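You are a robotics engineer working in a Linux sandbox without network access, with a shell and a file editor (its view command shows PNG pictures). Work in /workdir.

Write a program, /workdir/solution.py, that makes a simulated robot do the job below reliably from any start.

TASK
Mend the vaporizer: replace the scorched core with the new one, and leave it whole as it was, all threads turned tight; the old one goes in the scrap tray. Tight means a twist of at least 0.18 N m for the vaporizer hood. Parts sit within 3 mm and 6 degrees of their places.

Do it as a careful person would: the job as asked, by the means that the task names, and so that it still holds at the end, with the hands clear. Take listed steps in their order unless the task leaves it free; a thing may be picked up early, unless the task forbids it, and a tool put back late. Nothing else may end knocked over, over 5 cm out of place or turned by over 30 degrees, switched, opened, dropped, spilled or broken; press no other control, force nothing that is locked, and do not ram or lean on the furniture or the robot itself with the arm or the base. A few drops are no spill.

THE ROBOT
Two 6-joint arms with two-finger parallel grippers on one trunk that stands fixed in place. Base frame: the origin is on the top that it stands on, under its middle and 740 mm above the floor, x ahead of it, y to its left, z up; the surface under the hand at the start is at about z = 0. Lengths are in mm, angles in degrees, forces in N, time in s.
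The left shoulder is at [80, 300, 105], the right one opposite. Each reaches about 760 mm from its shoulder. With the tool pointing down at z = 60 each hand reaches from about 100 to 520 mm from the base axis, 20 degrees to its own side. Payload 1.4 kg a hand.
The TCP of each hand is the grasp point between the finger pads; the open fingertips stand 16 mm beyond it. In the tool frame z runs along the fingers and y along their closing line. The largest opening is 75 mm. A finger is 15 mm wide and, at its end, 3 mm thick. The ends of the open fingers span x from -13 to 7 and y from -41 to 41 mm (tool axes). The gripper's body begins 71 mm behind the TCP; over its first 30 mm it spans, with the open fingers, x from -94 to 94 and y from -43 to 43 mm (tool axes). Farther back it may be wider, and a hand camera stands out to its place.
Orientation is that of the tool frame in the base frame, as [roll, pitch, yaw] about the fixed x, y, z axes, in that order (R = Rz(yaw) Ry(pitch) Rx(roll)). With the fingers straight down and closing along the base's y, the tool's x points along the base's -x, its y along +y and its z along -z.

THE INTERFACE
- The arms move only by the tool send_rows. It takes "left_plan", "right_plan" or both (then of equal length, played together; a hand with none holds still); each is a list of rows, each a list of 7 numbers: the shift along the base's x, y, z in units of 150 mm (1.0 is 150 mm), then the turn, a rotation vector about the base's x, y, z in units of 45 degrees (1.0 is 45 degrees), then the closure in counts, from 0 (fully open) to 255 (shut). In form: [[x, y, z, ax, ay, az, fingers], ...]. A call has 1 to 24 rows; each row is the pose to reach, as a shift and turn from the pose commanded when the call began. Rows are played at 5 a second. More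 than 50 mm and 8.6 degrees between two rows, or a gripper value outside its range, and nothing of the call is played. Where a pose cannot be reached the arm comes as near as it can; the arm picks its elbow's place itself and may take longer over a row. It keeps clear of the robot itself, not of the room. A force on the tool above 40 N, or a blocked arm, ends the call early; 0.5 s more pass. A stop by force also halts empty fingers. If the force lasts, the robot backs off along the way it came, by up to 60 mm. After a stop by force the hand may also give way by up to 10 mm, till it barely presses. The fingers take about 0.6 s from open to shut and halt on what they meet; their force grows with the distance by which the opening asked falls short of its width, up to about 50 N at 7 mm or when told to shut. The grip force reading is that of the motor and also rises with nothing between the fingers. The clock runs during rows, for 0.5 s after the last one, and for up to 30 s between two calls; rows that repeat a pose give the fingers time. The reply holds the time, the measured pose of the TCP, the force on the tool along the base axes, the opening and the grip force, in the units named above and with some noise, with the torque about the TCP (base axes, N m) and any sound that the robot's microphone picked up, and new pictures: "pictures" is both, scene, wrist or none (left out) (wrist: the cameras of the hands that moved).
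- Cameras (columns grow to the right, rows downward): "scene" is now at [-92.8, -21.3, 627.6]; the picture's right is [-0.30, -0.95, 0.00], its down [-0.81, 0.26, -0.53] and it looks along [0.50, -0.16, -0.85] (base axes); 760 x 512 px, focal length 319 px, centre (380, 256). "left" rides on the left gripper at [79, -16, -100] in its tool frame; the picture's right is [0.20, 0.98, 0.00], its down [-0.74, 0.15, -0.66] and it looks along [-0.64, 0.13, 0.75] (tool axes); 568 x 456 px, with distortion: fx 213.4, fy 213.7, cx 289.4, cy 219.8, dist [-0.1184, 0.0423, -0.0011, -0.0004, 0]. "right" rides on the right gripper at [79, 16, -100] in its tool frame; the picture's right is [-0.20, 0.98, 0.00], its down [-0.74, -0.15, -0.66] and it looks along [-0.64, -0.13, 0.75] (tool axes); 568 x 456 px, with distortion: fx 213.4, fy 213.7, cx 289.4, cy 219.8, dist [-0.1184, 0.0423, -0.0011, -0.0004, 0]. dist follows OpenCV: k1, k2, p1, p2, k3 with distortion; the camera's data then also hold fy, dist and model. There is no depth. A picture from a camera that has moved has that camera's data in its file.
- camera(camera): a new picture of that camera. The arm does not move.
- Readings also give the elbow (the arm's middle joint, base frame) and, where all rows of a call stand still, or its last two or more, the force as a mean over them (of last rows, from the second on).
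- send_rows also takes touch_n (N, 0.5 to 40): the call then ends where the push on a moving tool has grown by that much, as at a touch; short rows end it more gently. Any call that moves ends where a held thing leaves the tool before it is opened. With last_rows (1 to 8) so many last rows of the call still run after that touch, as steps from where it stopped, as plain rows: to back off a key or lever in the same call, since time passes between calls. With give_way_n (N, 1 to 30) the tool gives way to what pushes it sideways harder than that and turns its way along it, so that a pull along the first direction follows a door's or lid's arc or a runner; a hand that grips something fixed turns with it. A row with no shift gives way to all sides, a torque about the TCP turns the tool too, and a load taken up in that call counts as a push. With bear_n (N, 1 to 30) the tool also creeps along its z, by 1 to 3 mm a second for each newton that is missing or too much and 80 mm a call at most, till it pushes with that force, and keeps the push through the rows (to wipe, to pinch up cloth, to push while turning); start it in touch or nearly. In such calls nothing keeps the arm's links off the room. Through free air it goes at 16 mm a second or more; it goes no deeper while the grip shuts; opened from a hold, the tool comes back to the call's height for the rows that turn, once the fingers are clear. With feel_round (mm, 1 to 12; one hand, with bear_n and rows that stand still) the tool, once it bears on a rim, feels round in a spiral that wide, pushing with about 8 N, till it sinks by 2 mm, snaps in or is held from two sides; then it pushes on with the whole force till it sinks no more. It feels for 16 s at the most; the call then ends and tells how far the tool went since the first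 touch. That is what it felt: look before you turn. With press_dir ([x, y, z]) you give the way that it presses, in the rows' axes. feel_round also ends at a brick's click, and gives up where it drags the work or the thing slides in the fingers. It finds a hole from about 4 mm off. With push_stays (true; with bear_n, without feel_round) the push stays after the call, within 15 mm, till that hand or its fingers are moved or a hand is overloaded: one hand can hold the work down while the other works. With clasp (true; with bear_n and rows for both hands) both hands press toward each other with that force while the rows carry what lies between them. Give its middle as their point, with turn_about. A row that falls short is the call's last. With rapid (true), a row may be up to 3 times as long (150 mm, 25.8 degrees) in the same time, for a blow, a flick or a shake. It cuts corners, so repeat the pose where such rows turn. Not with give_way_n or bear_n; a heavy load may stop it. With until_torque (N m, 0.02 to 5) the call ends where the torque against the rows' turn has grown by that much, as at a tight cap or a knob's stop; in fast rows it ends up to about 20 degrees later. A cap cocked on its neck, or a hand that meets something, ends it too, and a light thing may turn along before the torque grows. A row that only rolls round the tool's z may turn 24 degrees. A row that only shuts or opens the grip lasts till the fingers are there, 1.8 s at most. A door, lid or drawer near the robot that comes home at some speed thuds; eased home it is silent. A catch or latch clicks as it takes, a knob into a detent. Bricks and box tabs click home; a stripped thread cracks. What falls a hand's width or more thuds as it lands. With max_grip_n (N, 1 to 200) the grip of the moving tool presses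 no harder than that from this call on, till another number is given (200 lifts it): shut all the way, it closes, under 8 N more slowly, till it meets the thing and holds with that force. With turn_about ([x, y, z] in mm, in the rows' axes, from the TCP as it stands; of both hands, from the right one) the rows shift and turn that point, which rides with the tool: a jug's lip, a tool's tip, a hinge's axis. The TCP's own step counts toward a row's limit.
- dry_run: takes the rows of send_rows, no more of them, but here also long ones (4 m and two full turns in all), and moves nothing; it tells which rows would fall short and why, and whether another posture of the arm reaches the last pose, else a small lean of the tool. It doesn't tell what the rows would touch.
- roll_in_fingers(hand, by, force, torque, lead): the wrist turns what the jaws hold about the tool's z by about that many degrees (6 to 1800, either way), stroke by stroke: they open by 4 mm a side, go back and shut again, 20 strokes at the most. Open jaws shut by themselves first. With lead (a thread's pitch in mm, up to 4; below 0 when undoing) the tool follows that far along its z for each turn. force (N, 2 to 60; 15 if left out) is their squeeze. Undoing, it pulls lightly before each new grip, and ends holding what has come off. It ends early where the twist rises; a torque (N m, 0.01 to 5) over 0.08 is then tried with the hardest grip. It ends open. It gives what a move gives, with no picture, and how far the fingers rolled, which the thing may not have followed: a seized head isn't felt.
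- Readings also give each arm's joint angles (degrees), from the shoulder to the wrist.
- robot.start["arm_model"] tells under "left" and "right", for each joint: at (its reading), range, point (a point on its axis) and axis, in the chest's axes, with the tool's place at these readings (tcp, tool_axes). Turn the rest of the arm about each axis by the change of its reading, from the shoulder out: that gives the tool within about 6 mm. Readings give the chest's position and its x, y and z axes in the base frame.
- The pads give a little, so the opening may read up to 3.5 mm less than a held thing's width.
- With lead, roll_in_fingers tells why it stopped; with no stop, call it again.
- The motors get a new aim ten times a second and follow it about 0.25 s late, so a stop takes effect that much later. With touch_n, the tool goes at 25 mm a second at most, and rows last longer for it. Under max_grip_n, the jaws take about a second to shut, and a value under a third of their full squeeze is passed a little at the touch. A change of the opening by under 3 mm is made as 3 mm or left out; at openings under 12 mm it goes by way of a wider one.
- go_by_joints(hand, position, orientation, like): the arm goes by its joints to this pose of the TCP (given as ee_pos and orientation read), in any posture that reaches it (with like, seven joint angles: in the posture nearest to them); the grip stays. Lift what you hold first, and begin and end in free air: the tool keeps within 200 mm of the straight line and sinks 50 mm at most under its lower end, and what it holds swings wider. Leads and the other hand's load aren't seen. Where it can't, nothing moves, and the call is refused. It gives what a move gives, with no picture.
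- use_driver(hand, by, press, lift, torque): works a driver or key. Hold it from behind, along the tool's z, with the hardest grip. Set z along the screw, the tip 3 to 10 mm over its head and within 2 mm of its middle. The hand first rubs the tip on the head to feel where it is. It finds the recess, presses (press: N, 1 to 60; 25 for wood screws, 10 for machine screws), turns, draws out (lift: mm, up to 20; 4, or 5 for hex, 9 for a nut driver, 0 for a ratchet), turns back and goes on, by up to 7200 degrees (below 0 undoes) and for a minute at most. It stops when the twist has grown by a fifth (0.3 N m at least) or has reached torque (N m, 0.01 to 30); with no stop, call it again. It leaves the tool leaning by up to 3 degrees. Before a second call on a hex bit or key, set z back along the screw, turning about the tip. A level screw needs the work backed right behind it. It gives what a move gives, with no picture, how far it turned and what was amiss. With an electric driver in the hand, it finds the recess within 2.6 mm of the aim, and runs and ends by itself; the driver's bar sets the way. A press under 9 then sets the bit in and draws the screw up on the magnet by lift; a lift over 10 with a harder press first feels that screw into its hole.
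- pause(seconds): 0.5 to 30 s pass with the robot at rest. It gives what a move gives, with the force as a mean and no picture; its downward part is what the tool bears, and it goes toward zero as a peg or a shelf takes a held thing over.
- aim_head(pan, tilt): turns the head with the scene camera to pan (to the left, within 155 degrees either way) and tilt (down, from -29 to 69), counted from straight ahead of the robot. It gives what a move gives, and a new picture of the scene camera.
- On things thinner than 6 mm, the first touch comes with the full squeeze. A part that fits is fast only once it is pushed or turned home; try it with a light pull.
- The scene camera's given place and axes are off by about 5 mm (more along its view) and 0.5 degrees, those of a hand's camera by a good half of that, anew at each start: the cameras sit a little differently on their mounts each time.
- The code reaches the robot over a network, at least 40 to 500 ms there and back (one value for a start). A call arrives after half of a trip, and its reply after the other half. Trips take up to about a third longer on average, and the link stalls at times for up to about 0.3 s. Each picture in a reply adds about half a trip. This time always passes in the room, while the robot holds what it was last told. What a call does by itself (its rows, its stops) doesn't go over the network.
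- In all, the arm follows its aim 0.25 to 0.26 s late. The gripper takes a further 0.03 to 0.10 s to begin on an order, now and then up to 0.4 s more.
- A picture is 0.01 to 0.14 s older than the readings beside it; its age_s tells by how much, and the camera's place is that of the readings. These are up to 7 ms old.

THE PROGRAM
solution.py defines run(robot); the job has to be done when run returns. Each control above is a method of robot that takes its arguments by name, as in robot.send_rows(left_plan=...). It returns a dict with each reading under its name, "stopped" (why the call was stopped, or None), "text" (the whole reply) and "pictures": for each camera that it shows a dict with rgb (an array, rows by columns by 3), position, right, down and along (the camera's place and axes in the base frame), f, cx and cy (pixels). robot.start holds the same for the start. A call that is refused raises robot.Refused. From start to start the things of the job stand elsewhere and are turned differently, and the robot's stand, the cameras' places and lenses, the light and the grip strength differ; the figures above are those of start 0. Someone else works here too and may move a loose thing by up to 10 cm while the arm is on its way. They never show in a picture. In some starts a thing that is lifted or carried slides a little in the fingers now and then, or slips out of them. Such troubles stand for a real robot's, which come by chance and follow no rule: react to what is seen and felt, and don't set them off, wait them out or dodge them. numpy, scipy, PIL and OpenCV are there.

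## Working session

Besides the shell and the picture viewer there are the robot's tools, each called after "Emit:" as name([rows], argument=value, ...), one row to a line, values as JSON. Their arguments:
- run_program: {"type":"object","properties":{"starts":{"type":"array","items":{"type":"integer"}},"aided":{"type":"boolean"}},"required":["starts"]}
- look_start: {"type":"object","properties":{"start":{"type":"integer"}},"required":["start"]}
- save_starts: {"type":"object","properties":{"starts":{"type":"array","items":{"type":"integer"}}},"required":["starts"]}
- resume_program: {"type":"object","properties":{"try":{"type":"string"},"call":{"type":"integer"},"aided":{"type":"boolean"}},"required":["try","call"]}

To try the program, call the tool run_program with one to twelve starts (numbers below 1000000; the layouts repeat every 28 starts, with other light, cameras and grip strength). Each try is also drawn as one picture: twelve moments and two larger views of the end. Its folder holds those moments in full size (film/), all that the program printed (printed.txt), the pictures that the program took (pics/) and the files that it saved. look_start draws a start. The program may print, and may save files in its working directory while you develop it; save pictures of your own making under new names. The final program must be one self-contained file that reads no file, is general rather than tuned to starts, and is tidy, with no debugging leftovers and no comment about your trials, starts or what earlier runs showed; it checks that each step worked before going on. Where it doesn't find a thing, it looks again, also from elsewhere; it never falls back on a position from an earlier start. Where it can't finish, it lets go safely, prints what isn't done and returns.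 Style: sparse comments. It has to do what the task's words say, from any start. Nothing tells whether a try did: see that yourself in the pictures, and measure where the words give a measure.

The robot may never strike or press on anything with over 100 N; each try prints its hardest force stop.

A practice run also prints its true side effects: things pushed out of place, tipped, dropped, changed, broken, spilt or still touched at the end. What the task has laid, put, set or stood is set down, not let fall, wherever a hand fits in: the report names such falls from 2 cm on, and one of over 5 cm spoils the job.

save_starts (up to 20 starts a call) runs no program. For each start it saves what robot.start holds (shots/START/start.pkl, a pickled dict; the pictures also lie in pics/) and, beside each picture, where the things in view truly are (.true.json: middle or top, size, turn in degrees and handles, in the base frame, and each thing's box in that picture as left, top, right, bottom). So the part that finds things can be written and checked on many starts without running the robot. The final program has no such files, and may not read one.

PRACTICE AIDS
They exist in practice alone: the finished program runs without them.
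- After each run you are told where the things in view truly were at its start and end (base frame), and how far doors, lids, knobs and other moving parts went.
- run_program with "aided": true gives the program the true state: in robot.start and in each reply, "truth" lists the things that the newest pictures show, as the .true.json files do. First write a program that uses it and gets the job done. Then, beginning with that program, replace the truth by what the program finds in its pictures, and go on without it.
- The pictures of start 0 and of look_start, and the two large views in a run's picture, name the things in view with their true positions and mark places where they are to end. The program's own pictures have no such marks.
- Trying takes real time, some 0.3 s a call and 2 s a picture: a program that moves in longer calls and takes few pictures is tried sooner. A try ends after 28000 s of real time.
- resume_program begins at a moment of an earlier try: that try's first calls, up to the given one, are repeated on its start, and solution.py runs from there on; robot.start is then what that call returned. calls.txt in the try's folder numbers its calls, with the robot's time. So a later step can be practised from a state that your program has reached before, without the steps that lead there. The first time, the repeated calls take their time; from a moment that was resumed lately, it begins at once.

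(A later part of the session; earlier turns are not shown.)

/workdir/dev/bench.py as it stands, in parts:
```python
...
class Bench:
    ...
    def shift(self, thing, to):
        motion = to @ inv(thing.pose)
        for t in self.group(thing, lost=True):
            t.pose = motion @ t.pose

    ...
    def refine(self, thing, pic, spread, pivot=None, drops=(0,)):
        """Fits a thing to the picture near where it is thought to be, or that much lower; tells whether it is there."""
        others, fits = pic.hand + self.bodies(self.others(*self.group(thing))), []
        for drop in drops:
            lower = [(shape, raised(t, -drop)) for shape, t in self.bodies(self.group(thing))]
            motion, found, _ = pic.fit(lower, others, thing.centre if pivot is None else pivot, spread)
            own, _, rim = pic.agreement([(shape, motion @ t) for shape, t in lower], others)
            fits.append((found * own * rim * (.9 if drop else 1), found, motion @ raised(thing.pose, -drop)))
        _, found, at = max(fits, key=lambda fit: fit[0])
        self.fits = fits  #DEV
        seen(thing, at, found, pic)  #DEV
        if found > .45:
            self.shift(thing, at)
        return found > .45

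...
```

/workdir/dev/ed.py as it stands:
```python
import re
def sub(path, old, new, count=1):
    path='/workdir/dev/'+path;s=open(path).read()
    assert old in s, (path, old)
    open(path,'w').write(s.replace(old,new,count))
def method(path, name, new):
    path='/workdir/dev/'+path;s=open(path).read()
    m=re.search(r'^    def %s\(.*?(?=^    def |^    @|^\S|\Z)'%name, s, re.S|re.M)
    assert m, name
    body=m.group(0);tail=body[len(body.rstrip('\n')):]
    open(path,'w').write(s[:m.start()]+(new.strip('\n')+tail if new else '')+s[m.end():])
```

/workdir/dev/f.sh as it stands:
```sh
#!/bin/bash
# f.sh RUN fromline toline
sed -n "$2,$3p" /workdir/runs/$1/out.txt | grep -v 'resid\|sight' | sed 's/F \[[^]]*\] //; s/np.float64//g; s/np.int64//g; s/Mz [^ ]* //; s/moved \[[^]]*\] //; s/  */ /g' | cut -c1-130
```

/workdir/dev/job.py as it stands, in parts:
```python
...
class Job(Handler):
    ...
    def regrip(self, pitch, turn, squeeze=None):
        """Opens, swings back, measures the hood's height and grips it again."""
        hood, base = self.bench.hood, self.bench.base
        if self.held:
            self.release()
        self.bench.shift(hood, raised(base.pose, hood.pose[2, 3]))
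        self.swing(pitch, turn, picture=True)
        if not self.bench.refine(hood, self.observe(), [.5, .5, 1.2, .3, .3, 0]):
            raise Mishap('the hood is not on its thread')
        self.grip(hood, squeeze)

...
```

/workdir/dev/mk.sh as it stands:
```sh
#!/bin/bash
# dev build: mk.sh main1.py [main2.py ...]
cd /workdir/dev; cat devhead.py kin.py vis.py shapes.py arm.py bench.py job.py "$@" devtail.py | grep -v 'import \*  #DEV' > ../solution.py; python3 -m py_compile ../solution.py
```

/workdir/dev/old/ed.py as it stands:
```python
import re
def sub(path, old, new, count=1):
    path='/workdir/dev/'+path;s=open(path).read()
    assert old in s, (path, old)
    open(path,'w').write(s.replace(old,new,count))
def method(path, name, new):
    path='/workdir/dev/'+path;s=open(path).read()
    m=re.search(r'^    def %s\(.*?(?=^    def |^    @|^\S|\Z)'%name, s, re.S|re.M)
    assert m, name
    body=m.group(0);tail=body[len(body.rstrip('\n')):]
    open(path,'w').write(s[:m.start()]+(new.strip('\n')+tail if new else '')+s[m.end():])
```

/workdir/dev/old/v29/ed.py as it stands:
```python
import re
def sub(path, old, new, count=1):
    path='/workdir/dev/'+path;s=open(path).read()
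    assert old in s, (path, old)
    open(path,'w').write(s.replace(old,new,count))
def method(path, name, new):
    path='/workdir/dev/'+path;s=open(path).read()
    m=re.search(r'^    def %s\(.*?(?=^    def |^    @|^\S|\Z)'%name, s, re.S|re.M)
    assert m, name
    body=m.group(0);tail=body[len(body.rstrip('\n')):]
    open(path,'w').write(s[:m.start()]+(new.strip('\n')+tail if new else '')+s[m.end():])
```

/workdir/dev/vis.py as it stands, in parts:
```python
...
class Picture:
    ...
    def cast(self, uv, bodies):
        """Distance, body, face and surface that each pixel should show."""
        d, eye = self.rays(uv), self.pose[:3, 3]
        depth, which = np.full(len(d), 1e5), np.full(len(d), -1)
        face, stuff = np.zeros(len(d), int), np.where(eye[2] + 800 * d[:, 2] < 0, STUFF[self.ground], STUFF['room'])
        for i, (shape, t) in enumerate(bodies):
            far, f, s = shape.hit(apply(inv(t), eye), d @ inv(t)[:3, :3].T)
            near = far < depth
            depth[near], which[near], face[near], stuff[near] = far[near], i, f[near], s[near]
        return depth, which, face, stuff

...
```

View /workdir/tmp/a.png

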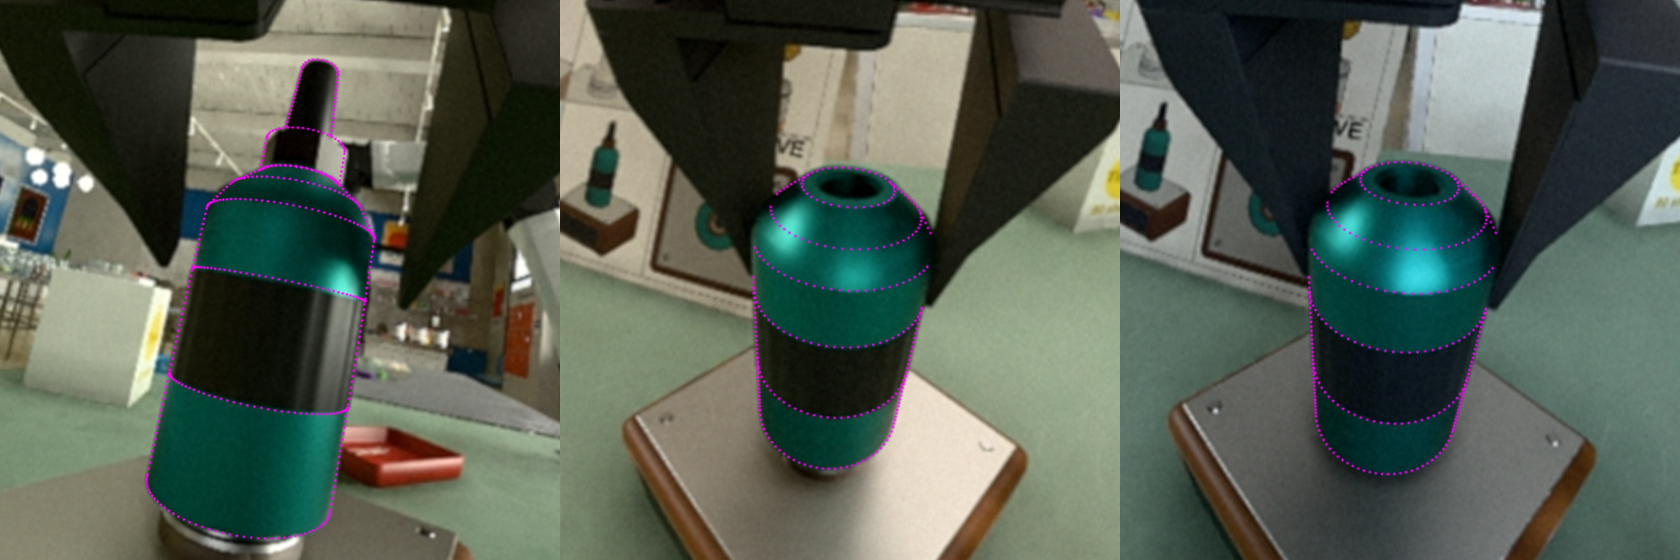

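```bash
cd /workdir/dev; python3 - <<'E'
from ed import *
sub('bench.py',"""        if found > .45:
            self.shift(thing, at)
        return found > .45""","""        if found > .4:
            self.shift(thing, at)
        return found > .4""")
sub('job.py',"[.5, .5, 1.2, .3, .3, 0]","[.6, .6, 1.2, .6, .6, 0]")
E
./mk.sh x14.py
```

```text
(no output)
```

Emit:
run_program(starts=[154,155,157,159,160,162,163,172,175,177,198,217], aided=true)

```text
start 154: the program ran to its end; ended at 763 s after 186 calls; force stops 0; side effects: none; picture: runs/033_start154/film.png
truly, at the start (base frame, mm): desk vaporizer middle [246.0, -144.0, 38.0], turned -121.0 degrees; new core middle [453.0, -217.0, 20.0], turned -177.0 degrees; mouthpiece middle [246.0, -145.0, 173.0], turned -121.0 degrees; vaporizer hood middle [246.0, -144.0, 110.0], turned -121.0 degrees; scrap tray inside top [328.0, -433.0, 4.0], turned -153.0 degrees; scrap tray middle [328.0, -433.0, 11.0], turned -153.0 degrees; leaflet middle [554.0, 45.0, 133.0], turned -87.0 degrees; tissue box middle [670.0, -430.0, 63.0], turned -71.0 degrees
truly, at the end (base frame, mm): desk vaporizer middle [246.0, -144.0, 38.0], turned -121.0 degrees; new core middle [246.0, -144.0, 85.0], turned -107.0 degrees; seal ring middle [-22.0, -74.0, 5.0], turned -133.0 degrees; herb chamber middle [353.0, -255.0, 17.0], turned -152.0 degrees; screen cap middle [352.0, -256.0, 36.0], turned -152.0 degrees; mouthpiece middle [149.0, -3.0, 111.0], turned -36.0 degrees; vaporizer hood middle [150.0, -4.0, 48.0], turned -36.0 degrees; scorched core middle [329.0, -434.0, 24.0], turned 172.0 degrees; scrap tray inside top [328.0, -433.0, 4.0], turned -153.0 degrees; scrap tray middle [328.0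, -433.0, 11.0], turned -153.0 degrees; leaflet middle [554.0, 45.0, 133.0], turned -87.0 degrees
cpu 270 injected | held thing left tool | something is in way of right arm | something is in way of right arm | something is in way of right arm | something is in way of right arm | something is in way of right arm | something is in way of right arm | Stopped: seal ring could not be moved |

start 155: the program ran to its end; ended at 593 s after 219 calls; force stops 0; side effects: none; picture: runs/033_start155/film.png
truly, at the start (base frame, mm): desk vaporizer middle [341.0, -91.0, 38.0], turned -69.0 degrees; new core middle [256.0, -299.0, 20.0], turned 89.0 degrees; mouthpiece middle [341.0, -91.0, 173.0], turned -69.0 degrees; vaporizer hood middle [341.0, -91.0, 110.0], turned -69.0 degrees; scrap tray inside top [426.0, -326.0, 4.0], turned -89.0 degrees; scrap tray middle [426.0, -326.0, 11.0], turned -89.0 degrees; leaflet middle [566.0, 297.0, 133.0], turned -91.0 degrees; tissue box middle [670.0, -330.0, 63.0], turned -71.0 degrees; vape box middle [670.0, -540.0, 11.0], turned -56.0 degrees
truly, at the end (base frame, mm): desk vaporizer middle [340.0, -91.0, 38.0], turned -69.0 degrees; mouthpiece middle [340.0, -91.0, 173.0], turned -44.0 degrees; vaporizer hood middle [340.0, -91.0, 110.0], turned -43.0 degrees; scorched core middle [426.0, -325.0, 24.0], turned -97.0 degrees; scrap tray inside top [426.0, -326.0, 4.0], turned -89.0 degrees; leaflet middle [566.0, 297.0, 133.0], turned -91.0 degrees; scrap tray middle [426.0, -326.0, 11.0], turned -89.0 degrees
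cpu 63 DROP chamber aside [-12.  22.  51.] | injected | DROP core tray [-4.  1. 60.] | injected | DONE |

start 157: the program ran to its end; ended at 480 s after 175 calls; force stops 0; side effects: none; picture: runs/033_start157/film.png
truly, at the start (base frame, mm): desk vaporizer middle [349.0, -135.0, 38.0], turned -107.0 degrees; new core middle [439.0, -521.0, 20.0], turned 63.0 degrees; mouthpiece middle [349.0, -136.0, 173.0], turned -107.0 degrees; vaporizer hood middle [349.0, -135.0, 110.0], turned -107.0 degrees; scrap tray inside top [262.0, -385.0, 4.0], turned 27.0 degrees; scrap tray middle [262.0, -385.0, 11.0], turned 27.0 degrees; leaflet middle [590.0, -6.0, 133.0], turned -91.0 degrees; tissue box middle [670.0, -530.0, 63.0], turned -71.0 degrees
truly, at the end (base frame, mm): desk vaporizer middle [349.0, -135.0, 38.0], turned -107.0 degrees; new core middle [350.0, -136.0, 85.0], turned 124.0 degrees; seal ring middle [350.0, -136.0, 92.0], turned -104.0 degrees; herb chamber middle [350.0, -135.0, 114.0], turned -104.0 degrees; screen cap middle [134.0, -291.0, 19.0], turned -180.0 degrees; mouthpiece middle [191.0, -85.0, 111.0], turned -46.0 degrees; vaporizer hood middle [191.0, -85.0, 48.0], turned -49.0 degrees; scorched core middle [263.0, -385.0, 24.0], turned -161.0 degrees; scrap tray inside top [262.0, -385.0, 4.0], turned 27.0 degrees; scrap tray middle [262.0, -385.0, 11.0], turned 27.0 degrees; leaflet middle [590.0, -6.0, 133.0], turned -91.0 degrees
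cpu 77 DROP chamber aside [ 2.  1. 35.] | injected | herb chamber is not in fingers | WIGGLE herb chamber 2.5 | WIGGLE herb chamber 4 | RETRY herb chamber | WIGGLE herb chamber 2.5 | WIGGLE herb chamber 4 | Stopped: screen cap is nowhere to be seen |

start 159: the program ran to its end; ended at 633 s after 219 calls; force stops 0; side effects: none; picture: runs/033_start159/film.png
truly, at the start (base frame, mm): desk vaporizer middle [294.0, -165.0, 38.0], turned -123.0 degrees; new core middle [451.0, -136.0, 20.0], turned -81.0 degrees; mouthpiece middle [293.0, -165.0, 173.0], turned -123.0 degrees; vaporizer hood middle [294.0, -165.0, 110.0], turned -123.0 degrees; scrap tray inside top [372.0, -387.0, 4.0], turned 70.0 degrees; scrap tray middle [372.0, -387.0, 11.0], turned 70.0 degrees; leaflet middle [541.0, 148.0, 133.0], turned -81.0 degrees; tissue box middle [670.0, -430.0, 63.0], turned -71.0 degrees
truly, at the end (base frame, mm): desk vaporizer middle [293.0, -165.0, 38.0], turned -124.0 degrees; new core middle [293.0, -166.0, 85.0], turned -74.0 degrees; mouthpiece middle [293.0, -166.0, 173.0], turned -96.0 degrees; vaporizer hood middle [293.0, -165.0, 110.0], turned -96.0 degrees; scorched core middle [373.0, -389.0, 24.0], turned -169.0 degrees; scrap tray inside top [372.0, -387.0, 4.0], turned 70.0 degrees; leaflet middle [541.0, 148.0, 133.0], turned -81.0 degrees; scrap tray middle [372.0, -387.0, 11.0], turned 70.0 degrees
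cpu 74 DROP hood aside [ -1.  -6. 101.] | injected | vaporizer is not where it was | vaporizer is not where it was | DROP core tray [ 1. -1. 60.] | injected | DONE |

start 160: the program ran to its end; ended at 57 s after 18 calls; force stops 0; side effects: none; picture: runs/033_start160/film.png
truly, at the start (base frame, mm): desk vaporizer middle [337.0, -125.0, 38.0], turned -143.0 degrees; new core middle [433.0, -318.0, 20.0], turned 87.0 degrees; mouthpiece middle [337.0, -125.0, 173.0], turned -143.0 degrees; vaporizer hood middle [337.0, -125.0, 110.0], turned -143.0 degrees; leaflet middle [591.0, 107.0, 133.0], turned -91.0 degrees; scrap tray middle [184.0, -427.0, 11.0], turned -153.0 degrees; tissue box middle [670.0, -430.0, 63.0], turned -71.0 degrees
truly, at the end (base frame, mm): desk vaporizer middle [337.0, -125.0, 38.0], turned -143.0 degrees; new core middle [433.0, -318.0, 20.0], turned 87.0 degrees; mouthpiece middle [337.0, -125.0, 173.0], turned -143.0 degrees; vaporizer hood middle [337.0, -125.0, 110.0], turned -143.0 degrees; scrap tray middle [184.0, -427.0, 11.0], turned -153.0 degrees; leaflet middle [591.0, 107.0, 133.0], turned -91.0 degrees
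cpu 13 Stopped: scrap tray is nowhere to be seen |

start 162: the program ran to its end; ended at 616 s after 207 calls; force stops 0; side effects: none; picture: runs/033_start162/film.png
truly, at the start (base frame, mm): desk vaporizer middle [305.0, -193.0, 38.0], turned -89.0 degrees; new core middle [397.0, -63.0, 20.0], turned -74.0 degrees; mouthpiece middle [305.0, -193.0, 173.0], turned -89.0 degrees; vaporizer hood middle [305.0, -193.0, 110.0], turned -89.0 degrees; scrap tray inside top [373.0, -370.0, 4.0], turned -33.0 degrees; scrap tray middle [373.0, -370.0, 11.0], turned -33.0 degrees; tissue box middle [670.0, -430.0, 63.0], turned -71.0 degrees; leaflet middle [572.0, 19.0, 133.0], turned -94.0 degrees
truly, at the end (base frame, mm): desk vaporizer middle [305.0, -193.0, 38.0], turned -90.0 degrees; mouthpiece middle [304.0, -194.0, 173.0], turned -67.0 degrees; vaporizer hood middle [305.0, -193.0, 110.0], turned -65.0 degrees; scorched core middle [372.0, -370.0, 24.0], turned -138.0 degrees; scrap tray inside top [373.0, -370.0, 4.0], turned -33.0 degrees; scrap tray middle [373.0, -370.0, 11.0], turned -33.0 degrees; leaflet middle [572.0, 19.0, 133.0], turned -94.0 degrees
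cpu 59 DROP chamber aside [ 2.  1. 54.] | injected | DROP core tray [ 0.  1. 37.] | injected | DONE |

start 163: the program ran to its end; ended at 394 s after 132 calls; force stops 0; side effects: none; picture: runs/033_start163/film.png
truly, at the start (base frame, mm): desk vaporizer middle [207.0, -99.0, 38.0], turned -121.0 degrees; new core middle [340.0, -45.0, 20.0], turned 98.0 degrees; mouthpiece middle [207.0, -99.0, 173.0], turned -121.0 degrees; vaporizer hood middle [207.0, -99.0, 110.0], turned -121.0 degrees; scrap tray inside top [470.0, -389.0, 4.0], turned -103.0 degrees; scrap tray middle [470.0, -389.0, 11.0], turned -103.0 degrees; leaflet middle [606.0, 123.0, 133.0], turned -102.0 degrees; tissue box middle [670.0, -330.0, 63.0], turned -71.0 degrees; vape box middle [670.0, -540.0, 11.0], turned -56.0 degrees
truly, at the end (base frame, mm): desk vaporizer middle [207.0, -99.0, 38.0], turned -121.0 degrees; new core middle [296.0, -36.0, 18.0], turned 69.0 degrees; seal ring middle [256.0, -86.0, 63.0], turned -125.0 degrees; herb chamber middle [170.0, 66.0, 17.0], turned -79.0 degrees; screen cap middle [170.0, 66.0, 36.0], turned -81.0 degrees; mouthpiece middle [328.0, -210.0, 111.0], turned -112.0 degrees; vaporizer hood middle [328.0, -210.0, 48.0], turned -113.0 degrees; scorched core middle [471.0, -387.0, 24.0], turned 169.0 degrees; scrap tray inside top [470.0, -389.0, 4.0], turned -103.0 degrees; scrap tray middle [470.0, -389.0, 11.0], turned -103.0 degrees
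cpu 63 DROP hood aside [ 2. -6. 99.] | injected | DROP core seat [ 5.  5. 55.] | injected | reach: new core cannot be taken from where it is | reach: new core cannot be taken from where it is | Stopped: new core cannot be taken from where it is |

start 172: the program ran to its end; ended at 621 s after 225 calls; force stops 0; side effects: none; picture: runs/033_start172/film.png
truly, at the start (base frame, mm): desk vaporizer middle [182.0, -177.0, 38.0], turned -78.0 degrees; new core middle [315.0, -31.0, 20.0], turned -176.0 degrees; mouthpiece middle [182.0, -177.0, 173.0], turned -78.0 degrees; vaporizer hood middle [182.0, -177.0, 110.0], turned -78.0 degrees; scrap tray inside top [230.0, -413.0, 4.0], turned -77.0 degrees; leaflet middle [529.0, 182.0, 133.0], turned -78.0 degrees; scrap tray middle [230.0, -413.0, 11.0], turned -77.0 degrees; tissue box middle [620.0, -380.0, 63.0], turned -71.0 degrees; vape box middle [620.0, -590.0, 11.0], turned -56.0 degrees
truly, at the end (base frame, mm): desk vaporizer middle [182.0, -177.0, 38.0], turned -78.0 degrees; mouthpiece middle [182.0, -177.0, 173.0], turned -40.0 degrees; vaporizer hood middle [182.0, -177.0, 110.0], turned -40.0 degrees; scorched core middle [230.0, -415.0, 24.0], turned -158.0 degrees; scrap tray inside top [230.0, -413.0, 4.0], turned -77.0 degrees; leaflet middle [529.0, 182.0, 133.0], turned -78.0 degrees; scrap tray middle [230.0, -413.0, 11.0], turned -77.0 degrees; tissue box middle [620.0, -380.0, 63.0], turned -71.0 degrees
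cpu 71 DROP core seat [ 4.  2. 96.] | injected | DROP chamber seat [ 6.  3. 54.] | injected | DONE |

start 175: the program ran to its end; ended at 786 s after 248 calls; force stops 0; side effects: none; picture: runs/033_start175/film.png
truly, at the start (base frame, mm): desk vaporizer middle [305.0, -177.0, 38.0], turned 9.0 degrees; new core middle [468.0, -396.0, 20.0], turned 54.0 degrees; mouthpiece middle [305.0, -177.0, 173.0], turned 9.0 degrees; vaporizer hood middle [305.0, -177.0, 110.0], turned 9.0 degrees; scrap tray inside top [541.0, -284.0, 4.0], turned 132.0 degrees; scrap tray middle [541.0, -284.0, 11.0], turned 132.0 degrees; leaflet middle [457.0, 68.0, 133.0], turned -49.0 degrees; tissue box middle [778.0, -184.0, 63.0], turned -26.0 degrees
truly, at the end (base frame, mm): desk vaporizer middle [305.0, -177.0, 38.0], turned 9.0 degrees; mouthpiece middle [305.0, -177.0, 173.0], turned 177.0 degrees; vaporizer hood middle [305.0, -177.0, 110.0], turned 162.0 degrees; scorched core middle [540.0, -284.0, 24.0], turned -15.0 degrees; scrap tray inside top [541.0, -284.0, 4.0], turned 132.0 degrees; leaflet middle [457.0, 68.0, 133.0], turned -49.0 degrees; scrap tray middle [541.0, -284.0, 11.0], turned 132.0 degrees
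cpu 88 DROP hood aside [-0. -5. 79.] | injected | DROP core seat [ 7. -1. 55.] | injected | WIGGLE mouthpiece 2.5 | DONE |

start 177: the program ran to its end; ended at 607 s after 205 calls; force stops 0; side effects: none; picture: runs/033_start177/film.png
truly, at the start (base frame, mm): desk vaporizer middle [305.0, -175.0, 38.0], turned -148.0 degrees; new core middle [394.0, -336.0, 20.0], turned -81.0 degrees; mouthpiece middle [305.0, -175.0, 173.0], turned -148.0 degrees; vaporizer hood middle [305.0, -175.0, 110.0], turned -148.0 degrees; scrap tray inside top [341.0, -503.0, 4.0], turned 113.0 degrees; scrap tray middle [341.0, -503.0, 11.0], turned 113.0 degrees; leaflet middle [605.0, -122.0, 133.0], turned -84.0 degrees; tissue box middle [670.0, -530.0, 63.0], turned -71.0 degrees
truly, at the end (base frame, mm): desk vaporizer middle [305.0, -175.0, 38.0], turned -148.0 degrees; mouthpiece middle [306.0, -175.0, 173.0], turned -124.0 degrees; vaporizer hood middle [305.0, -175.0, 110.0], turned -124.0 degrees; scorched core middle [343.0, -503.0, 24.0], turned 150.0 degrees; scrap tray inside top [341.0, -503.0, 4.0], turned 113.0 degrees; scrap tray middle [341.0, -503.0, 11.0], turned 113.0 degrees
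cpu 71 DROP hood aside [-1. -4. 73.] | injected | DROP core seat [ 9. -1. 78.] | injected | DONE |

start 198: the program ran to its end; ended at 854 s after 304 calls; force stops 0; side effects: none; picture: runs/033_start198/film.png
truly, at the start (base frame, mm): desk vaporizer middle [403.0, 181.0, 38.0], turned -105.0 degrees; new core middle [259.0, 128.0, 20.0], turned -161.0 degrees; mouthpiece middle [403.0, 181.0, 173.0], turned -105.0 degrees; vaporizer hood middle [403.0, 181.0, 110.0], turned -105.0 degrees; scrap tray inside top [348.0, -134.0, 4.0], turned -134.0 degrees; scrap tray middle [348.0, -134.0, 11.0], turned -134.0 degrees; leaflet middle [614.0, 415.0, 133.0], turned -86.0 degrees; vape box middle [670.0, -340.0, 11.0], turned -56.0 degrees; tissue box middle [670.0, -130.0, 63.0], turned -71.0 degrees
truly, at the end (base frame, mm): desk vaporizer middle [403.0, 181.0, 38.0], turned -105.0 degrees; new core middle [259.0, 128.0, 20.0], turned -161.0 degrees; seal ring middle [425.0, 137.0, 63.0], turned -114.0 degrees; herb chamber middle [316.0, 38.0, 17.0], turned -136.0 degrees; screen cap middle [315.0, 38.0, 36.0], turned -137.0 degrees; mouthpiece middle [345.0, 362.0, 111.0], turned 130.0 degrees; vaporizer hood middle [345.0, 362.0, 48.0], turned 131.0 degrees; scorched core middle [196.0, -1.0, 18.0], turned 51.0 degrees; scrap tray inside top [348.0, -134.0, 4.0], turned -134.0 degrees; scrap tray middle [348.0, -134.0, 11.0], turned -134.0 degrees; leaflet middle [614.0, 415.0, 133.0], turned -86.0 degrees
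cpu 143 DROP hood aside [-10.  -9.  82.] | held thing left tool | held thing left tool | Stopped: scorched core could not be moved |

start 217: the program ran to its end; ended at 44 s after 14 calls; force stops 0; side effects: none; picture: runs/033_start217/film.png
truly, at the start (base frame, mm): desk vaporizer middle [247.0, 272.0, 38.0], turned -133.0 degrees; new core middle [177.0, 131.0, 20.0], turned -143.0 degrees; screen cap middle [248.0, 272.0, 133.0], turned -133.0 degrees; mouthpiece middle [432.0, 242.0, 11.0], turned -113.0 degrees; vaporizer hood middle [247.0, 272.0, 110.0], turned -132.0 degrees; scrap tray inside top [339.0, -127.0, 4.0], turned -56.0 degrees; scrap tray middle [339.0, -127.0, 11.0], turned -56.0 degrees; vape box middle [620.0, -240.0, 11.0], turned -56.0 degrees; leaflet middle [515.0, 480.0, 133.0], turned -106.0 degrees; tissue box middle [620.0, -30.0, 63.0], turned -71.0 degrees; flower tin middle [620.0, -590.0, 23.0], turned -125.0 degrees
truly, at the end (base frame, mm): desk vaporizer middle [247.0, 272.0, 38.0], turned -133.0 degrees; new core middle [177.0, 131.0, 20.0], turned -143.0 degrees; screen cap middle [248.0, 272.0, 133.0], turned -133.0 degrees; mouthpiece middle [432.0, 242.0, 11.0], turned -113.0 degrees; vaporizer hood middle [247.0, 272.0, 110.0], turned -132.0 degrees; scrap tray inside top [339.0, -127.0, 4.0], turned -56.0 degrees; leaflet middle [515.0, 480.0, 133.0], turned -106.0 degrees; scrap tray middle [339.0, -127.0, 11.0], turned -56.0 degrees; aroma pod middle [335.0, -785.0, 24.0], turned -90.0 degrees
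cpu 10 Stopped: vaporizer is nowhere to be seen |
```

```bash
cd /workdir/dev; python3 - <<'E'
from ed import *
sub('vis.py',"np.where(eye[2] + 800 * d[:, 2] < 0, ","np.where(d[:, 2] < -.15, ")
E
cd ..; grep -n "MISHAP\|DROP\|plan" runs/033_start154/out.txt | sed 's/np.float64//g' | cut -c1-150; echo;  grep -n "MISHAP\|DROP\|plan" runs/033_start198/out.txt | sed 's/np.float64//g; s/np.int64//g' | cut -c1-150 | head -30
```

```text
29:   plan vaporizer hood 2.0 (69, 20, (40.0), (93.0), (0.0), array([156.,   6.,   0.]))
110:   plan herb chamber 3.1 (17, 15, (39.0), (8.0), (0.0), array([ 356., -258.,    0.]))
133:   plan seal ring 7.6 (8.3, 2, (39.0), (36.0), (0.0), array([ 298.1 , -128.88,   58.2 ]))
153:   plan scorched core 2.3 (35.5, 12, (39.0), (-26.0), (0.0), array([ 331.06, -434.34,    4.  ]))
160:DROP core tray [ 3.  2. 61.]
162:MISHAP injected
173:   plan scorched core 2.2 (35.5, 12, (40.0), (-26.0), (0.0), array([ 331.06, -434.34,    4.  ]))
199:   plan new core 1.5 (35.5, 12, (-29.0), (40.0), (0.0), array([ 248.47, -144.51,   64.  ]))
229:   plan seal ring 6.8 (12.5, 2, (36.0), (40.0), (0.0), array([ 247.94, -144.66,  108.  ]))
244:MISHAP stopped in row 9 (right hand): the held thing left the tool; the commanded pose is now the measured one
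267:   plan seal ring 7.0 (12.5, 2, (-171.0), (40.0), (0.0), array([ 247.48, -145.36,  108.  ]))
275:MISHAP something is in the way of the right arm
294:   plan seal ring 12.0 (12.5, -4, (149.0), (40.0), (0.0), array([ 247.43, -145.32,  108.  ]))
298:MISHAP something is in the way of the right arm
317:   plan seal ring 11.8 (12.5, -4, (149.0), (40.0), (0.0), array([ 247.41, -145.37,  108.  ]))
321:MISHAP something is in the way of the right arm
340:   plan seal ring 12.3 (12.5, -4, (149.0), (40.0), (0.0), array([ 247.05, -145.22,  108.  ]))
344:MISHAP something is in the way of the right arm
363:   plan seal ring 12.1 (12.5, -4, (149.0), (40.0), (0.0), array([ 247.18, -145.3 ,  108.  ]))
367:MISHAP something is in the way of the right arm
386:   plan seal ring 12.3 (12.5, -4, (149.0), (40.0), (0.0), array([ 247.31, -145.25,  108.  ]))
390:MISHAP something is in the way of the right arm

43:   plan vaporizer hood 9.2 (69, 62, (-19.0), (72.0), (0.0), array([332., 358.,   0.]))
139:DROP hood aside [-10.  -9.  82.]
141:MISHAP stopped in row 15 (left hand): the held thing left the tool; the commanded pose is now the measured one
152:   plan vaporizer hood 8.4 (69, 20, (-19.0), (-7.0), (0.0), array([348., 366.,   0.]))
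180:   plan herb chamber 3.0 (17, 15, (-19.0), (-46.0), (0.0), array([316.,  38.,   0.]))
202:   plan seal ring 9.2 (8.3, 2, (-19.0), (-24.0), (0.0), array([425.64, 137.9 ,  58.2 ]))
223:   plan scorched core 3.8 (35.5, 22, (-19.0), (-56.0), (0.0), array([ 353.8 , -137.28,    4.  ]))
233:MISHAP stopped in row 13 (left hand): the held thing left the tool; the commanded pose is now the measured one
252:   plan scorched core inf None
253:   plan scorched core 24.7 (20, (-108), (71.0), (-23.0), (103.0), array([230.43,  -1.7 ,  23.2 ]))
277:   plan scorched core inf None
278:   plan scorched core 20.7 (20, (-124), (-31.0), (-25.0), (103.0), array([222.18, -10.29,  23.2 ]))
299:   plan scorched core inf None
300:   plan scorched core 20.8 (20, (-120), (-24.0), (-25.0), (103.0), array([222.18, -10.29,  23.2 ]))
324:   plan scorched core inf None
325:   plan scorched core 20.6 (20, (-124), (-23.0), (-26.0), (103.0), array([213.99, -10.68,  23.2 ]))
349:   plan scorched core inf None
350:   plan scorched core 20.9 (20, (-124), (-26.0), (-26.0), (103.0), array([213.99, -10.68,  23.2 ]))
374:   plan scorched core inf None
375:   plan scorched core 20.8 (20, (-124), (-26.0), (-26.0), (103.0), array([213.99, -10.68,  23.2 ]))
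399:   plan scorched core inf None
400:   plan scorched core 20.9 (20, (-124), (-26.0), (-26.0), (103.0), array([213.99, -10.68,  23.2 ]))
424:   plan scorched core inf None
425:   plan scorched core 20.7 (20, (-124), (-25.0), (-26.0), (103.0), array([213.99, -10.68,  23.2 ]))
449:   plan scorched core inf None
450:   plan scorched core 20.6 (20, (-124), (-25.0), (-26.0), (103.0), array([213.99, -10.68,  23.2 ]))
474:   plan scorched core inf None
475:   plan scorched core 20.7 (20, (-124), (-25.0), (-26.0), (103.0), array([213.99, -10.68,  23.2 ]))
499:   plan scorched core inf None
500:   plan scorched core 20.7 (20, (-124), (-25.0), (-26.0), (103.0), array([213.99, -10.68,  23.2 ]))
```

```bash
cd /workdir; dev/f.sh 033_start154 222 300; echo; dev/f.sh 033_start198 223 280
```

```text
 fit new core 12.83 any 1 [ 248.5 -144.5 86. ] tilt 0.3 ERR [ 2.5 -0.5 1. ] ttilt 0
 travel 2.9 clear 15.0 rows 14
108 ring>seat [ 295.4 -128.9 100.7] lag [0.8 1.5 1.2 0.3] w 43.7 0.0
 fit seal ring 17.11 any 1 [ 296.7 -129. 63.7] tilt 1.0 ERR [2.7 0. 0.7] ttilt 0
 plan seal ring 6.8 (12.5, 2, (36.0), (40.0), (0.0), array([ 247.94, -144.66, 108. ]))
109 ring>seat [ 294.6 -129.7 101. ] lag [-0.5 0.4 0.7 0.4] w 21.1 0.0
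 travel 2.2 clear 20.3 rows 17
110 ring>seat [ 304.1 -141.3 106.3] lag [0. 1. 4.8 0.2] w 21.1 0.0
111 ring>seat [ 304.1 -141.3 106.3] lag [0. 0.9 4.5 0.1] w 21.1 0.0
 fit seal ring 0.87 [ 295.8 -129.2 64. ] tilt 0.0 ERR [ 1.8 -0.2 1. ] ttilt 0
112 ring>seat [ 303.6 -141.6 81.1] lag [0.5 1. 3.9 0.3] w 21.1 0.0
113 ring>seat [ 303.8 -141.5 80.9] lag [0.7 1. 3.7 0.4] w 6.0 33.1
114 ring>seat [ 304.1 -141.6 107. ] lag [-0.9 -0.5 -4.6 0.2] w 6.0 33.4
 fit seal ring 0.99 [ 295.9 -129.6 89.8] tilt 0.9 ERR [ 0.9 -0.6 0.8] ttilt 0
 travel 11.9 clear 7.4 rows 11
115 ring>seat [ 258.8 -156.1 190.6] lag [0. 0. 0. 0.] w 0.0 42.3 stopped in row 9 (right hand): the held thing left the tool; the 
MISHAP stopped in row 9 (right hand): the held thing left the tool; the commanded pose is now the measured one
116 ring>seat [ 258.9 -156.1 190.7] lag [ 0.1 -0.1 0.1 0. ] w 0.0 42.7
117 ring>seat [ 258.9 -156.3 190.7] lag [ 0.1 -0.2 0.1 -0. ] w 22.1 0.1
118 ring>seat [ 259.7 -155.9 221.3] lag [ 0.9 1. -2.9 0. ] w 22.1 0.0
 fit seal ring -99 any 1 [ 252.3 -142.7 173.9] tilt 9.4 moved [0. 0. 0.]
119 scene
 fit seal ring 4.03 any 1 [-24.9 -77.6 4.5] tilt 180.0 ERR [-2.9 -3.6 -0.5] ttilt 180
 travel 18.0 clear 6.9 rows 22
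120 ring>seat [-29.3 -81. 199.6] lag [ 0.6 -2.2 3.8 0. ] w 22.1 0.0
 fit seal ring 10.86 any 1 [-17.5 -68. 6.3] tilt 180.0 ERR [4.5 6. 1.3] ttilt 180
 fit seal ring 15.9 any 1 [-17.6 -68. 6.3] tilt 180.0 ERR [4.4 6. 1.3] ttilt 180
 travel 30.0 clear 5.4 rows 22
121 core>seat [ 245.1 -145.9 135.6] lag [ 0.4 1.3 1.6 -0.1] w 22.1 0.1
 fit new core 11.34 any 1 [ 247.2 -145.4 85.7] tilt 0.5 ERR [ 1.2 -1.4 0.7] ttilt 0
 travel 35.6 clear 4.9 rows 28
122 ring>seat [ -6.3 -69.6 253. ] lag [-1.3 1.8 1.7 0. ] w 22.1 0.2
123 ring>seat [-19.6 -69.3 194.2] lag [ 1.3 1.8 0.6 -0.1] w 22.1 0.1
 fit seal ring 16.34 any 1 [-18.2 -68.2 7. ] tilt 0.0 ERR [3.8 5.8 2. ] ttilt 180
 plan seal ring 7.0 (12.5, 2, (-171.0), (40.0), (0.0), array([ 247.48, -145.36, 108. ]))
 travel 29.5 clear 5.3 rows 33
124 ring>seat [ -2.7 -101.1 277.3] lag [ 0.8 -0.7 -1. -0.6] w 22.1 0.0
125 ring>seat [-15.7 -81.6 195.7] lag [-1.2 2.4 4.8 -0.4] w 22.1 0.0
126 ring>seat [-15.7 -81.6 195.7] lag [-1.1 2.1 4.4 -0.3] w 22.1 0.0
 fit seal ring 0.82 [-21.3 -70. 7.6] tilt 0.0 ERR [0.7 4. 2.6] ttilt 180
127 ring>seat [-16.1 -81. 178.6] lag [0. 0. 0. 0.] w 22.1 0.0 right hand out of reach, approached as far as the arm can: row 3 (ro
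MISHAP something is in the way of the right arm
128 ring>seat [-16.1 -81. 178.6] lag [0. 0. 0. 0.] w 22.1 0.0
129 ring>seat [-16. -80.9 178.6] lag [0. 0. 0. 0.] w 22.1 0.0 right hand out of reach, approached as far as the arm can: row 1 (ro
 travel 14.4 clear 7.9 rows 33
130 ring>seat [ -34.2 -109.6 246. ] lag [-2.7 -0.8 1. 0.6] w 22.1 0.0
131 ring>seat [-26.4 -71. 196.2] lag [-1.1 2.4 2.5 -0. ] w 22.1 0.1
 fit seal ring 15.72 any 1 [-18.6 -68.5 6.3] tilt 180.0 ERR [3.4 5.5 1.3] ttilt 180
 travel 6.2 clear 14.1 rows 25
132 core>seat [ 248.2 -143.2 163.4] lag [-0.7 1.4 4.4 -0.2] w 22.1 0.1
133 core>seat [ 244.5 -146.3 137.6] lag [-0.8 1.9 3.9 -0.1] w 22.1 0.0
 fit new core 9.84 any 1 [ 247.2 -145.3 85.6] tilt 0.3 ERR [ 1.2 -1.3 0.6] ttilt 0
 travel 32.0 clear 5.6 rows 28
134 ring>seat [ -7.5 -73.1 251.3] lag [-1.3 -1.3 0. 0. ] w 22.1 0.1
135 ring>seat [-23.7 -71.1 197.1] lag [-1.5 0.6 3.5 -0.2] w 22.1 0.1
 fit seal ring 15.46 any 1 [-17.9 -68.3 6.3] tilt 180.0 ERR [4.1 5.7 1.3] ttilt 180
 plan seal ring 12.0 (12.5, -4, (149.0), (40.0), (0.0), array([ 247.43, -145.32, 108. ]))
 travel 28.8 clear 9.1 rows 27
136 ring>seat [-28.5 -79.9 261.5] lag [-1.4 -1.1 1.6 -0.1] w 22.1 0.1
137 ring>seat [-28.1 -79.6 236.1] lag [0. 0. 0. 0.] w 22.1 0.0 right hand out of reach, approached as far as the arm can: row 2 (r
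MISHAP something is in the way of the right arm
138 ring>seat [-28.1 -79.6 236.1] lag [0. 0. 0. 0.] w 22.1 0.1
139 ring>seat [-27.1 -79.3 264.3] lag [ 1.2 -1.1 -5.9 0.1] w 22.1 0.1

 plan scorched core 3.8 (35.5, 22, (-19.0), (-56.0), (0.0), array([ 353.8 , -137.28, 4. ]))
109 core>tray [397.6 184.1 105.7] lag [-0.1 -1.4 0.9 -0.2] w 44.2 0.0
110 core>tray [397.1 185.2 104.7] lag [-1.2 -1.5 -1.6 -0.4] w 44.2 0.0
111 core>tray [397.9 185. 108. ] lag [-0.4 -0.7 0.7 -0.2] w 44.2 0.1
112 core>tray [397.9 184.7 108. ] lag [-0.4 -1. 0.7 -0.2] w 23.1 25.3
113 core>tray [396.8 185. 126.9] lag [-2.4 -0.8 -6.8 -0.3] w 23.1 25.1
 fit scorched core 0.94 [401. 183.4 103.7] tilt 0.9 ERR [-0. 0.4 0.7] ttilt 1
 travel 15.1 clear 11.9 rows 21
114 core>tray [397.9 -44.8 196.9] lag [0. 0. 0. 0.] w 0.0 39.7 heard: thud stopped in row 13 (left hand): the held thing left the 
MISHAP stopped in row 13 (left hand): the held thing left the tool; the commanded pose is now the measured one
115 core>tray [397.9 -44.8 196.8] lag [ 0. 0. -0.1 0. ] w 0.0 40.1
116 core>tray [397.8 -44.9 196.8] lag [ 0. 0. -0.1 -0.1] w 43.6 0.1
117 core>tray [397.7 -44.5 229.4] lag [-0.1 0.5 3.3 -0.1] w 43.6 0.1
 fit scorched core -99 any 1 [403.2 -50.2 175. ] tilt 7.2 moved [0. 0. 0.]
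118 scene
 fit scorched core 2.06 any 1 [361.4 67. 19. ] tilt 107.3 ERR [-8.6 7. 1. ] ttilt 111
 travel 0.6 clear 83.0 rows 10
119 core>tray [216.7 140.9 255.5] lag [ 0.4 1.2 -0.9 0.1] w 43.6 0.2
 fit scorched core 5.94 any 1 [371.1 56.6 18. ] tilt 108.7 ERR [ 1.1 -3.4 -0. ] ttilt 111
 travel 0.6 clear 68.5 rows 9
120 core>tray [369.5 57.4 130.2] lag [-3. -0.6 1.2 -0.2] w 43.6 0.1
 fit scorched core 8.93 any 1 [370.1 59.2 19.1] tilt 110.3 ERR [ 0.1 -0.8 1.1] ttilt 111
 travel 2.2 clear 13.5 rows 3
121 core>tray [366.1 61.1 70.2] lag [-1.3 -1.2 4.2 -0. ] w 43.6 0.0
 fit scorched core 16.12 any 1 [369. 59.4 19.6] tilt 110.5 ERR [-1. -0.6 1.6] ttilt 111
 plan scorched core inf None
 plan scorched core 24.7 (20, (-108), (71.0), (-23.0), (103.0), array([230.43, -1.7 , 23.2 ]))
122 core>tray [365.9 61.3 69.8] lag [-1.1 -1. 3.7 0. ] w 56.5 0.0
 travel 3.1 clear 17.9 rows 24
123 core>tray [367.5 56.8 71. ] lag [-0.4 -1.5 5.3 -0.1] w 56.5 0.1
124 core>tray [367.4 56.8 70.9] lag [-0.6 -1.7 5.2 -0.1] w 56.5 0.0
125 core>tray [367.4 56.8 70.9] lag [-0.3 -1.2 4.9 -0.1] w 56.5 0.1
 fit scorched core 0.84 [369. 60.2 18.8] tilt 110.5 ERR [-1. 0.2 0.8] ttilt 111
126 core>tray [368.7 58.4 28.8] lag [ 0. -3.1 4.9 0.1] w 56.5 0.1
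127 core>tray [368.1 58.7 28.1] lag [-0.6 -2.8 4.2 0.1] w 35.9 22.0
128 core>tray [366.8 59.5 49.9] lag [-3.6 0.7 -9.4 0. ] w 35.9 21.5
 fit scorched core 0.53 [367.1 60.8 41.5] tilt 111.3 ERR [-0.9 -0.2 2.5] ttilt 111
 travel 15.2 clear 12.6 rows 20
129 core>tray [212. 5.9 56.2] lag [ 1.4 -0.4 2.4 0.2] w 35.9 21.3
 fit scorched core 0.78 [212.1 5.9 47.7] tilt 103.4 ERR [-1.9 -0.1 3.7] ttilt 103
130 core>tray [212.4 5.7 36.4] lag [ 0.9 -1.4 3.5 0. ] w 35.9 21.8
131 core>tray [213.1 4.8 30.1] lag [ 1.6 -2.4 9.2 -0.2] w 35.9 21.1
132 core>tray [212.7 5.2 30.9] lag [-0.6 0.3 0.7 -0. ] w 35.9 21.6
133 core>tray [212.8 5.2 30.9] lag [-0.5 0.3 0.7 -0. ] w 57.0 0.0
134 core>tray [212.6 5.4 68.8] lag [-1. 1.5 -6.5 -0.1] w 57.0 0.0
135 core>tray [213. 4.9 70.7] lag [-0.8 1. -4.6 -0.1] w 44.0 0.1
136 core>tray [213. 4.9 70.7] lag [-0.8 1. -4.6 -0.1] w 44.0 0.1
 fit scorched core 12.46 any 1 [204.5 -0.4 21.2] tilt 110.2 ERR [-2.5 0.6 3.2] ttilt 111
 plan scorched core inf None
 plan scorched core 20.7 (20, (-124), (-31.0), (-25.0), (103.0), array([222.18, -10.29, 23.2 ]))
137 core>tray [213. 4.9 70.7] lag [-0.8 1. -4.6 -0.1] w 57.0 0.1
 travel 3.0 clear 16.0 rows 2
```

```bash
cd /workdir; grep "out of reach" runs/033_start154/out.txt | cut -c1-420 | head -3; dev/f.sh 033_start163 '/DROP core/' '$' | head -50; grep -n "fit screen cap" runs/033_start157/out.txt | cut -c1-130 | head -30
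```

```text
127 ring>seat [-16.1 -81.  178.6] lag [0. 0. 0. 0.] F [-1.3, 0.7, 1.3] Mz -0.01 w 22.1 0.0 right hand out of reach, approached as far as the arm can: row 3 (row 3: the arm would meet the robot's body; short by 8.0 mm and 1.0 degrees)
129 ring>seat [-16.  -80.9 178.6] lag [0. 0. 0. 0.] F [0.0, 0.2, 0.1] Mz 0.0 w 22.1 0.0 right hand out of reach, approached as far as the arm can: row 1 (row 1: the arm would meet the robot's body; short by 7.0 mm and 0.0 degrees)
137 ring>seat [-28.1 -79.6 236.1] lag [0. 0. 0. 0.] F [0.0, -1.0, -0.2] Mz -0.01 w 22.1 0.0 right hand out of reach, approached as far as the arm can: row 2 (row 2: the arm would meet the robot's body; short by 20.0 mm and 6.0 degrees)
DROP core seat [ 5. 5. 55.]
117 core>seat [326.5 -45.2 145.2] lag [-0.6 -1.6 4.2 0.3] w 0.0 37.3
MISHAP injected
118 core>seat [326.7 -44.9 146.4] lag [0.1 0.4 1.3 0. ] w 0.0 36.9
119 core>seat [326.9 -45. 146.5] lag [0.3 0.3 1.4 0.3] w 44.4 0.0
120 core>seat [328.3 -44.9 179.3] lag [ 0.9 -0.4 4.6 0.3] w 44.4 0.0
 fit new core 9.3 any 1 [280.7 -37.2 18.7] tilt 111.1 ERR [-15.3 -1.2 0.7] ttilt 111
 travel 0.5 clear 29.7 rows 5
121 core>seat [279.8 -39. 88.5] lag [1.4 1.2 0.5 0.3] w 44.4 0.0
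 fit new core 13.8 any 1 [279.1 -36.7 19.1] tilt 110.7 ERR [-16.9 -0.7 1.1] ttilt 111
 plan new core inf None
MISHAP reach: the new core cannot be taken from where it is
 travel 1.6 clear 42.7 rows 25
122 core>seat [ 233.3 -444. 257.7] lag [1.9 0.8 2.9 1.1] w 44.4 0.1
123 core>seat [ 233.2 -444.1 257.6] lag [1.8 0.7 2.8 1.1] w 44.4 0.0
 travel 1.1 clear 37.7 rows 17
124 core>seat [180.1 -60.9 244.4] lag [ 0.3 -1.4 -7.6 0.1] w 75.0 0.1
 mount 0.88125 [ 82.34 -13.25 -104.26]
 travel 7472.3 clear -37.6 rows 6
125 core>seat [164.2 -78.5 235.4] lag [ 0.2 0.7 2.9 -0.1] w 75.0 0.1
 travel 1363.3 clear -32.8 rows 17
126 core>seat [202.8 -66.1 235.9] lag [1.8 2.3 3.1 0.2] w 75.0 0.1
127 core>seat [206.9 -65.2 233.6] lag [ 1.6 1.3 -0.2 0.3] w 44.0 0.0
 travel 2.6 clear 13.6 rows 12
128 core>seat [280.8 -34.4 71.7] lag [-0.2 -1.1 6. 0.1] w 44.0 0.0
 fit new core 16.58 any 1 [280.8 -37.1 18.3] tilt 111.1 ERR [-15.2 -1.1 0.3] ttilt 111
 plan new core inf None
MISHAP reach: the new core cannot be taken from where it is
Traceback (most recent call last):
 File "solution.py", line 1773, in run
 job.mend(steps)
 ~~~~~~~~^^^^^^^
 File "solution.py", line 1759, in mend
 self.bring(*steps[0])
 ~~~~~~~~~~^^^^^^^^^^^
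 File "solution.py", line 1581, in bring
 part.checked = self.advance(part, goal)
 ~~~~~~~~~~~~^^^^^^^^^^^^
 File "solution.py", line 1565, in advance
 self.transfer(part, 'aside')
 ~~~~~~~~~~~~~^^^^^^^^^^^^^^^
 File "solution.py", line 1529, in transfer
 raise OutOfReach(f'the {part.name} cannot be taken from where it is')
<run_path>.OutOfReach: the new core cannot be taken from where it is
129 core>seat [280.2 -33.7 72.1] lag [-0.7 0.7 0.4 -0.1] w 44.0 0.0
130 core>seat [279.4 -34.3 102.1] lag [-0.1 1.3 -3.2 -0.1] w 44.0 0.1
Stopped: the new core cannot be taken from where it is. Not done: new core fitted, seal ring fitted, herb chamber fitted, screen c
 travel 44.5 clear 46.0 rows 32
131 core>seat [316.8 366.1 293.3] lag [ 0.5 0.7 -0.4 -0.3] w 44.0 0.1
132 core>seat [231.8 444.4 257. ] lag [ 0.6 -0.2 0.5 -0.4] w 44.0 0.1
338:   fit screen cap -99 any 1 [ 343.2 -132.7  133.9] tilt 0.5 moved [0. 0. 0.]
340:   fit screen cap 0.45 any 1 [ 147.  -286.6   17.4] tilt 91.1 moved [-196.1 -153.9 -116.5] ERR [13.   4.4 -1.6] ttilt 90
344:   fit screen cap -99 any 1 [ 343.2 -132.7  133.9] tilt 0.5 moved [0. 0. 0.] ERR [209.2 158.3 114.9] ttilt 90
346:   fit screen cap 0.5 any 1 [ 146.9 -286.7   18.3] tilt 91.2 moved [-196.3 -154.  -115.7] ERR [12.9  4.3 -0.7] ttilt 90
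350:   fit screen cap -99 any 1 [ 343.2 -132.7  133.9] tilt 0.5 moved [0. 0. 0.] ERR [209.2 158.3 114.9] ttilt 90
352:   fit screen cap 0.51 any 1 [ 146.6 -286.9   18.4] tilt 91.1 moved [-196.6 -154.1 -115.5] ERR [12.6  4.1 -0.6] ttilt 90
356:   fit screen cap -20.01 any 1 [ 344.7 -133.3  144.6] tilt 5.9 moved [198.1 153.6 126.2] ERR [210.7 157.7 125.6] ttilt 90
357:   fit screen cap -20.01 any 1 [ 344.7 -133.3  144.6] tilt 5.9 moved [198.1 153.6 126.2] ERR [210.7 157.7 125.6] ttilt 90
359:   fit screen cap -10.39 any 1 [ 343.7 -134.4  135.1] tilt 2.1 moved [197.1 152.4 116.6] ERR [209.7 156.6 116.1] ttilt 90
363:   fit screen cap -99 any 1 [ 146.6 -286.9   18.4] tilt 91.1 moved [0. 0. 0.] ERR [12.6  4.1 -0.6] ttilt 90
365:   fit screen cap -5.01 any 1 [ 145.1 -293.8   18.4] tilt 90.6 moved [-1.5 -6.9 -0. ] ERR [11.1 -2.8 -0.6] ttilt 90
369:   fit screen cap -99 any 1 [ 146.6 -286.9   18.4] tilt 91.1 moved [0. 0. 0.] ERR [12.6  4.1 -0.6] ttilt 90
371:   fit screen cap -99 any 1 [ 146.6 -286.9   18.4] tilt 91.1 moved [0. 0. 0.] ERR [12.6  4.1 -0.6] ttilt 90
375:   fit screen cap -99 any 1 [ 146.6 -286.9   18.4] tilt 91.1 moved [0. 0. 0.] ERR [12.6  4.1 -0.6] ttilt 90
377:   fit screen cap -2.87 any 1 [ 145.5 -293.9   18.2] tilt 90.7 moved [-1.1 -7.  -0.2] ERR [11.5 -2.9 -0.8] ttilt 90
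381:   fit screen cap -99 any 1 [ 146.6 -286.9   18.4] tilt 91.1 moved [0. 0. 0.] ERR [12.6  4.1 -0.6] ttilt 90
383:   fit screen cap -4.23 any 1 [ 273.8 -393.8   22. ] tilt 90.7 moved [ 127.2 -106.9    3.6] ERR [ 139.8 -102.8    3. ] ttilt 9
387:   fit screen cap -99 any 1 [ 146.6 -286.9   18.4] tilt 91.1 moved [0. 0. 0.] ERR [12.6  4.1 -0.6] ttilt 90
389:   fit screen cap -5.16 any 1 [ 270.5 -373.6   21.2] tilt 89.5 moved [124.  -86.7   2.7] ERR [136.5 -82.6   2.2] ttilt 90
```

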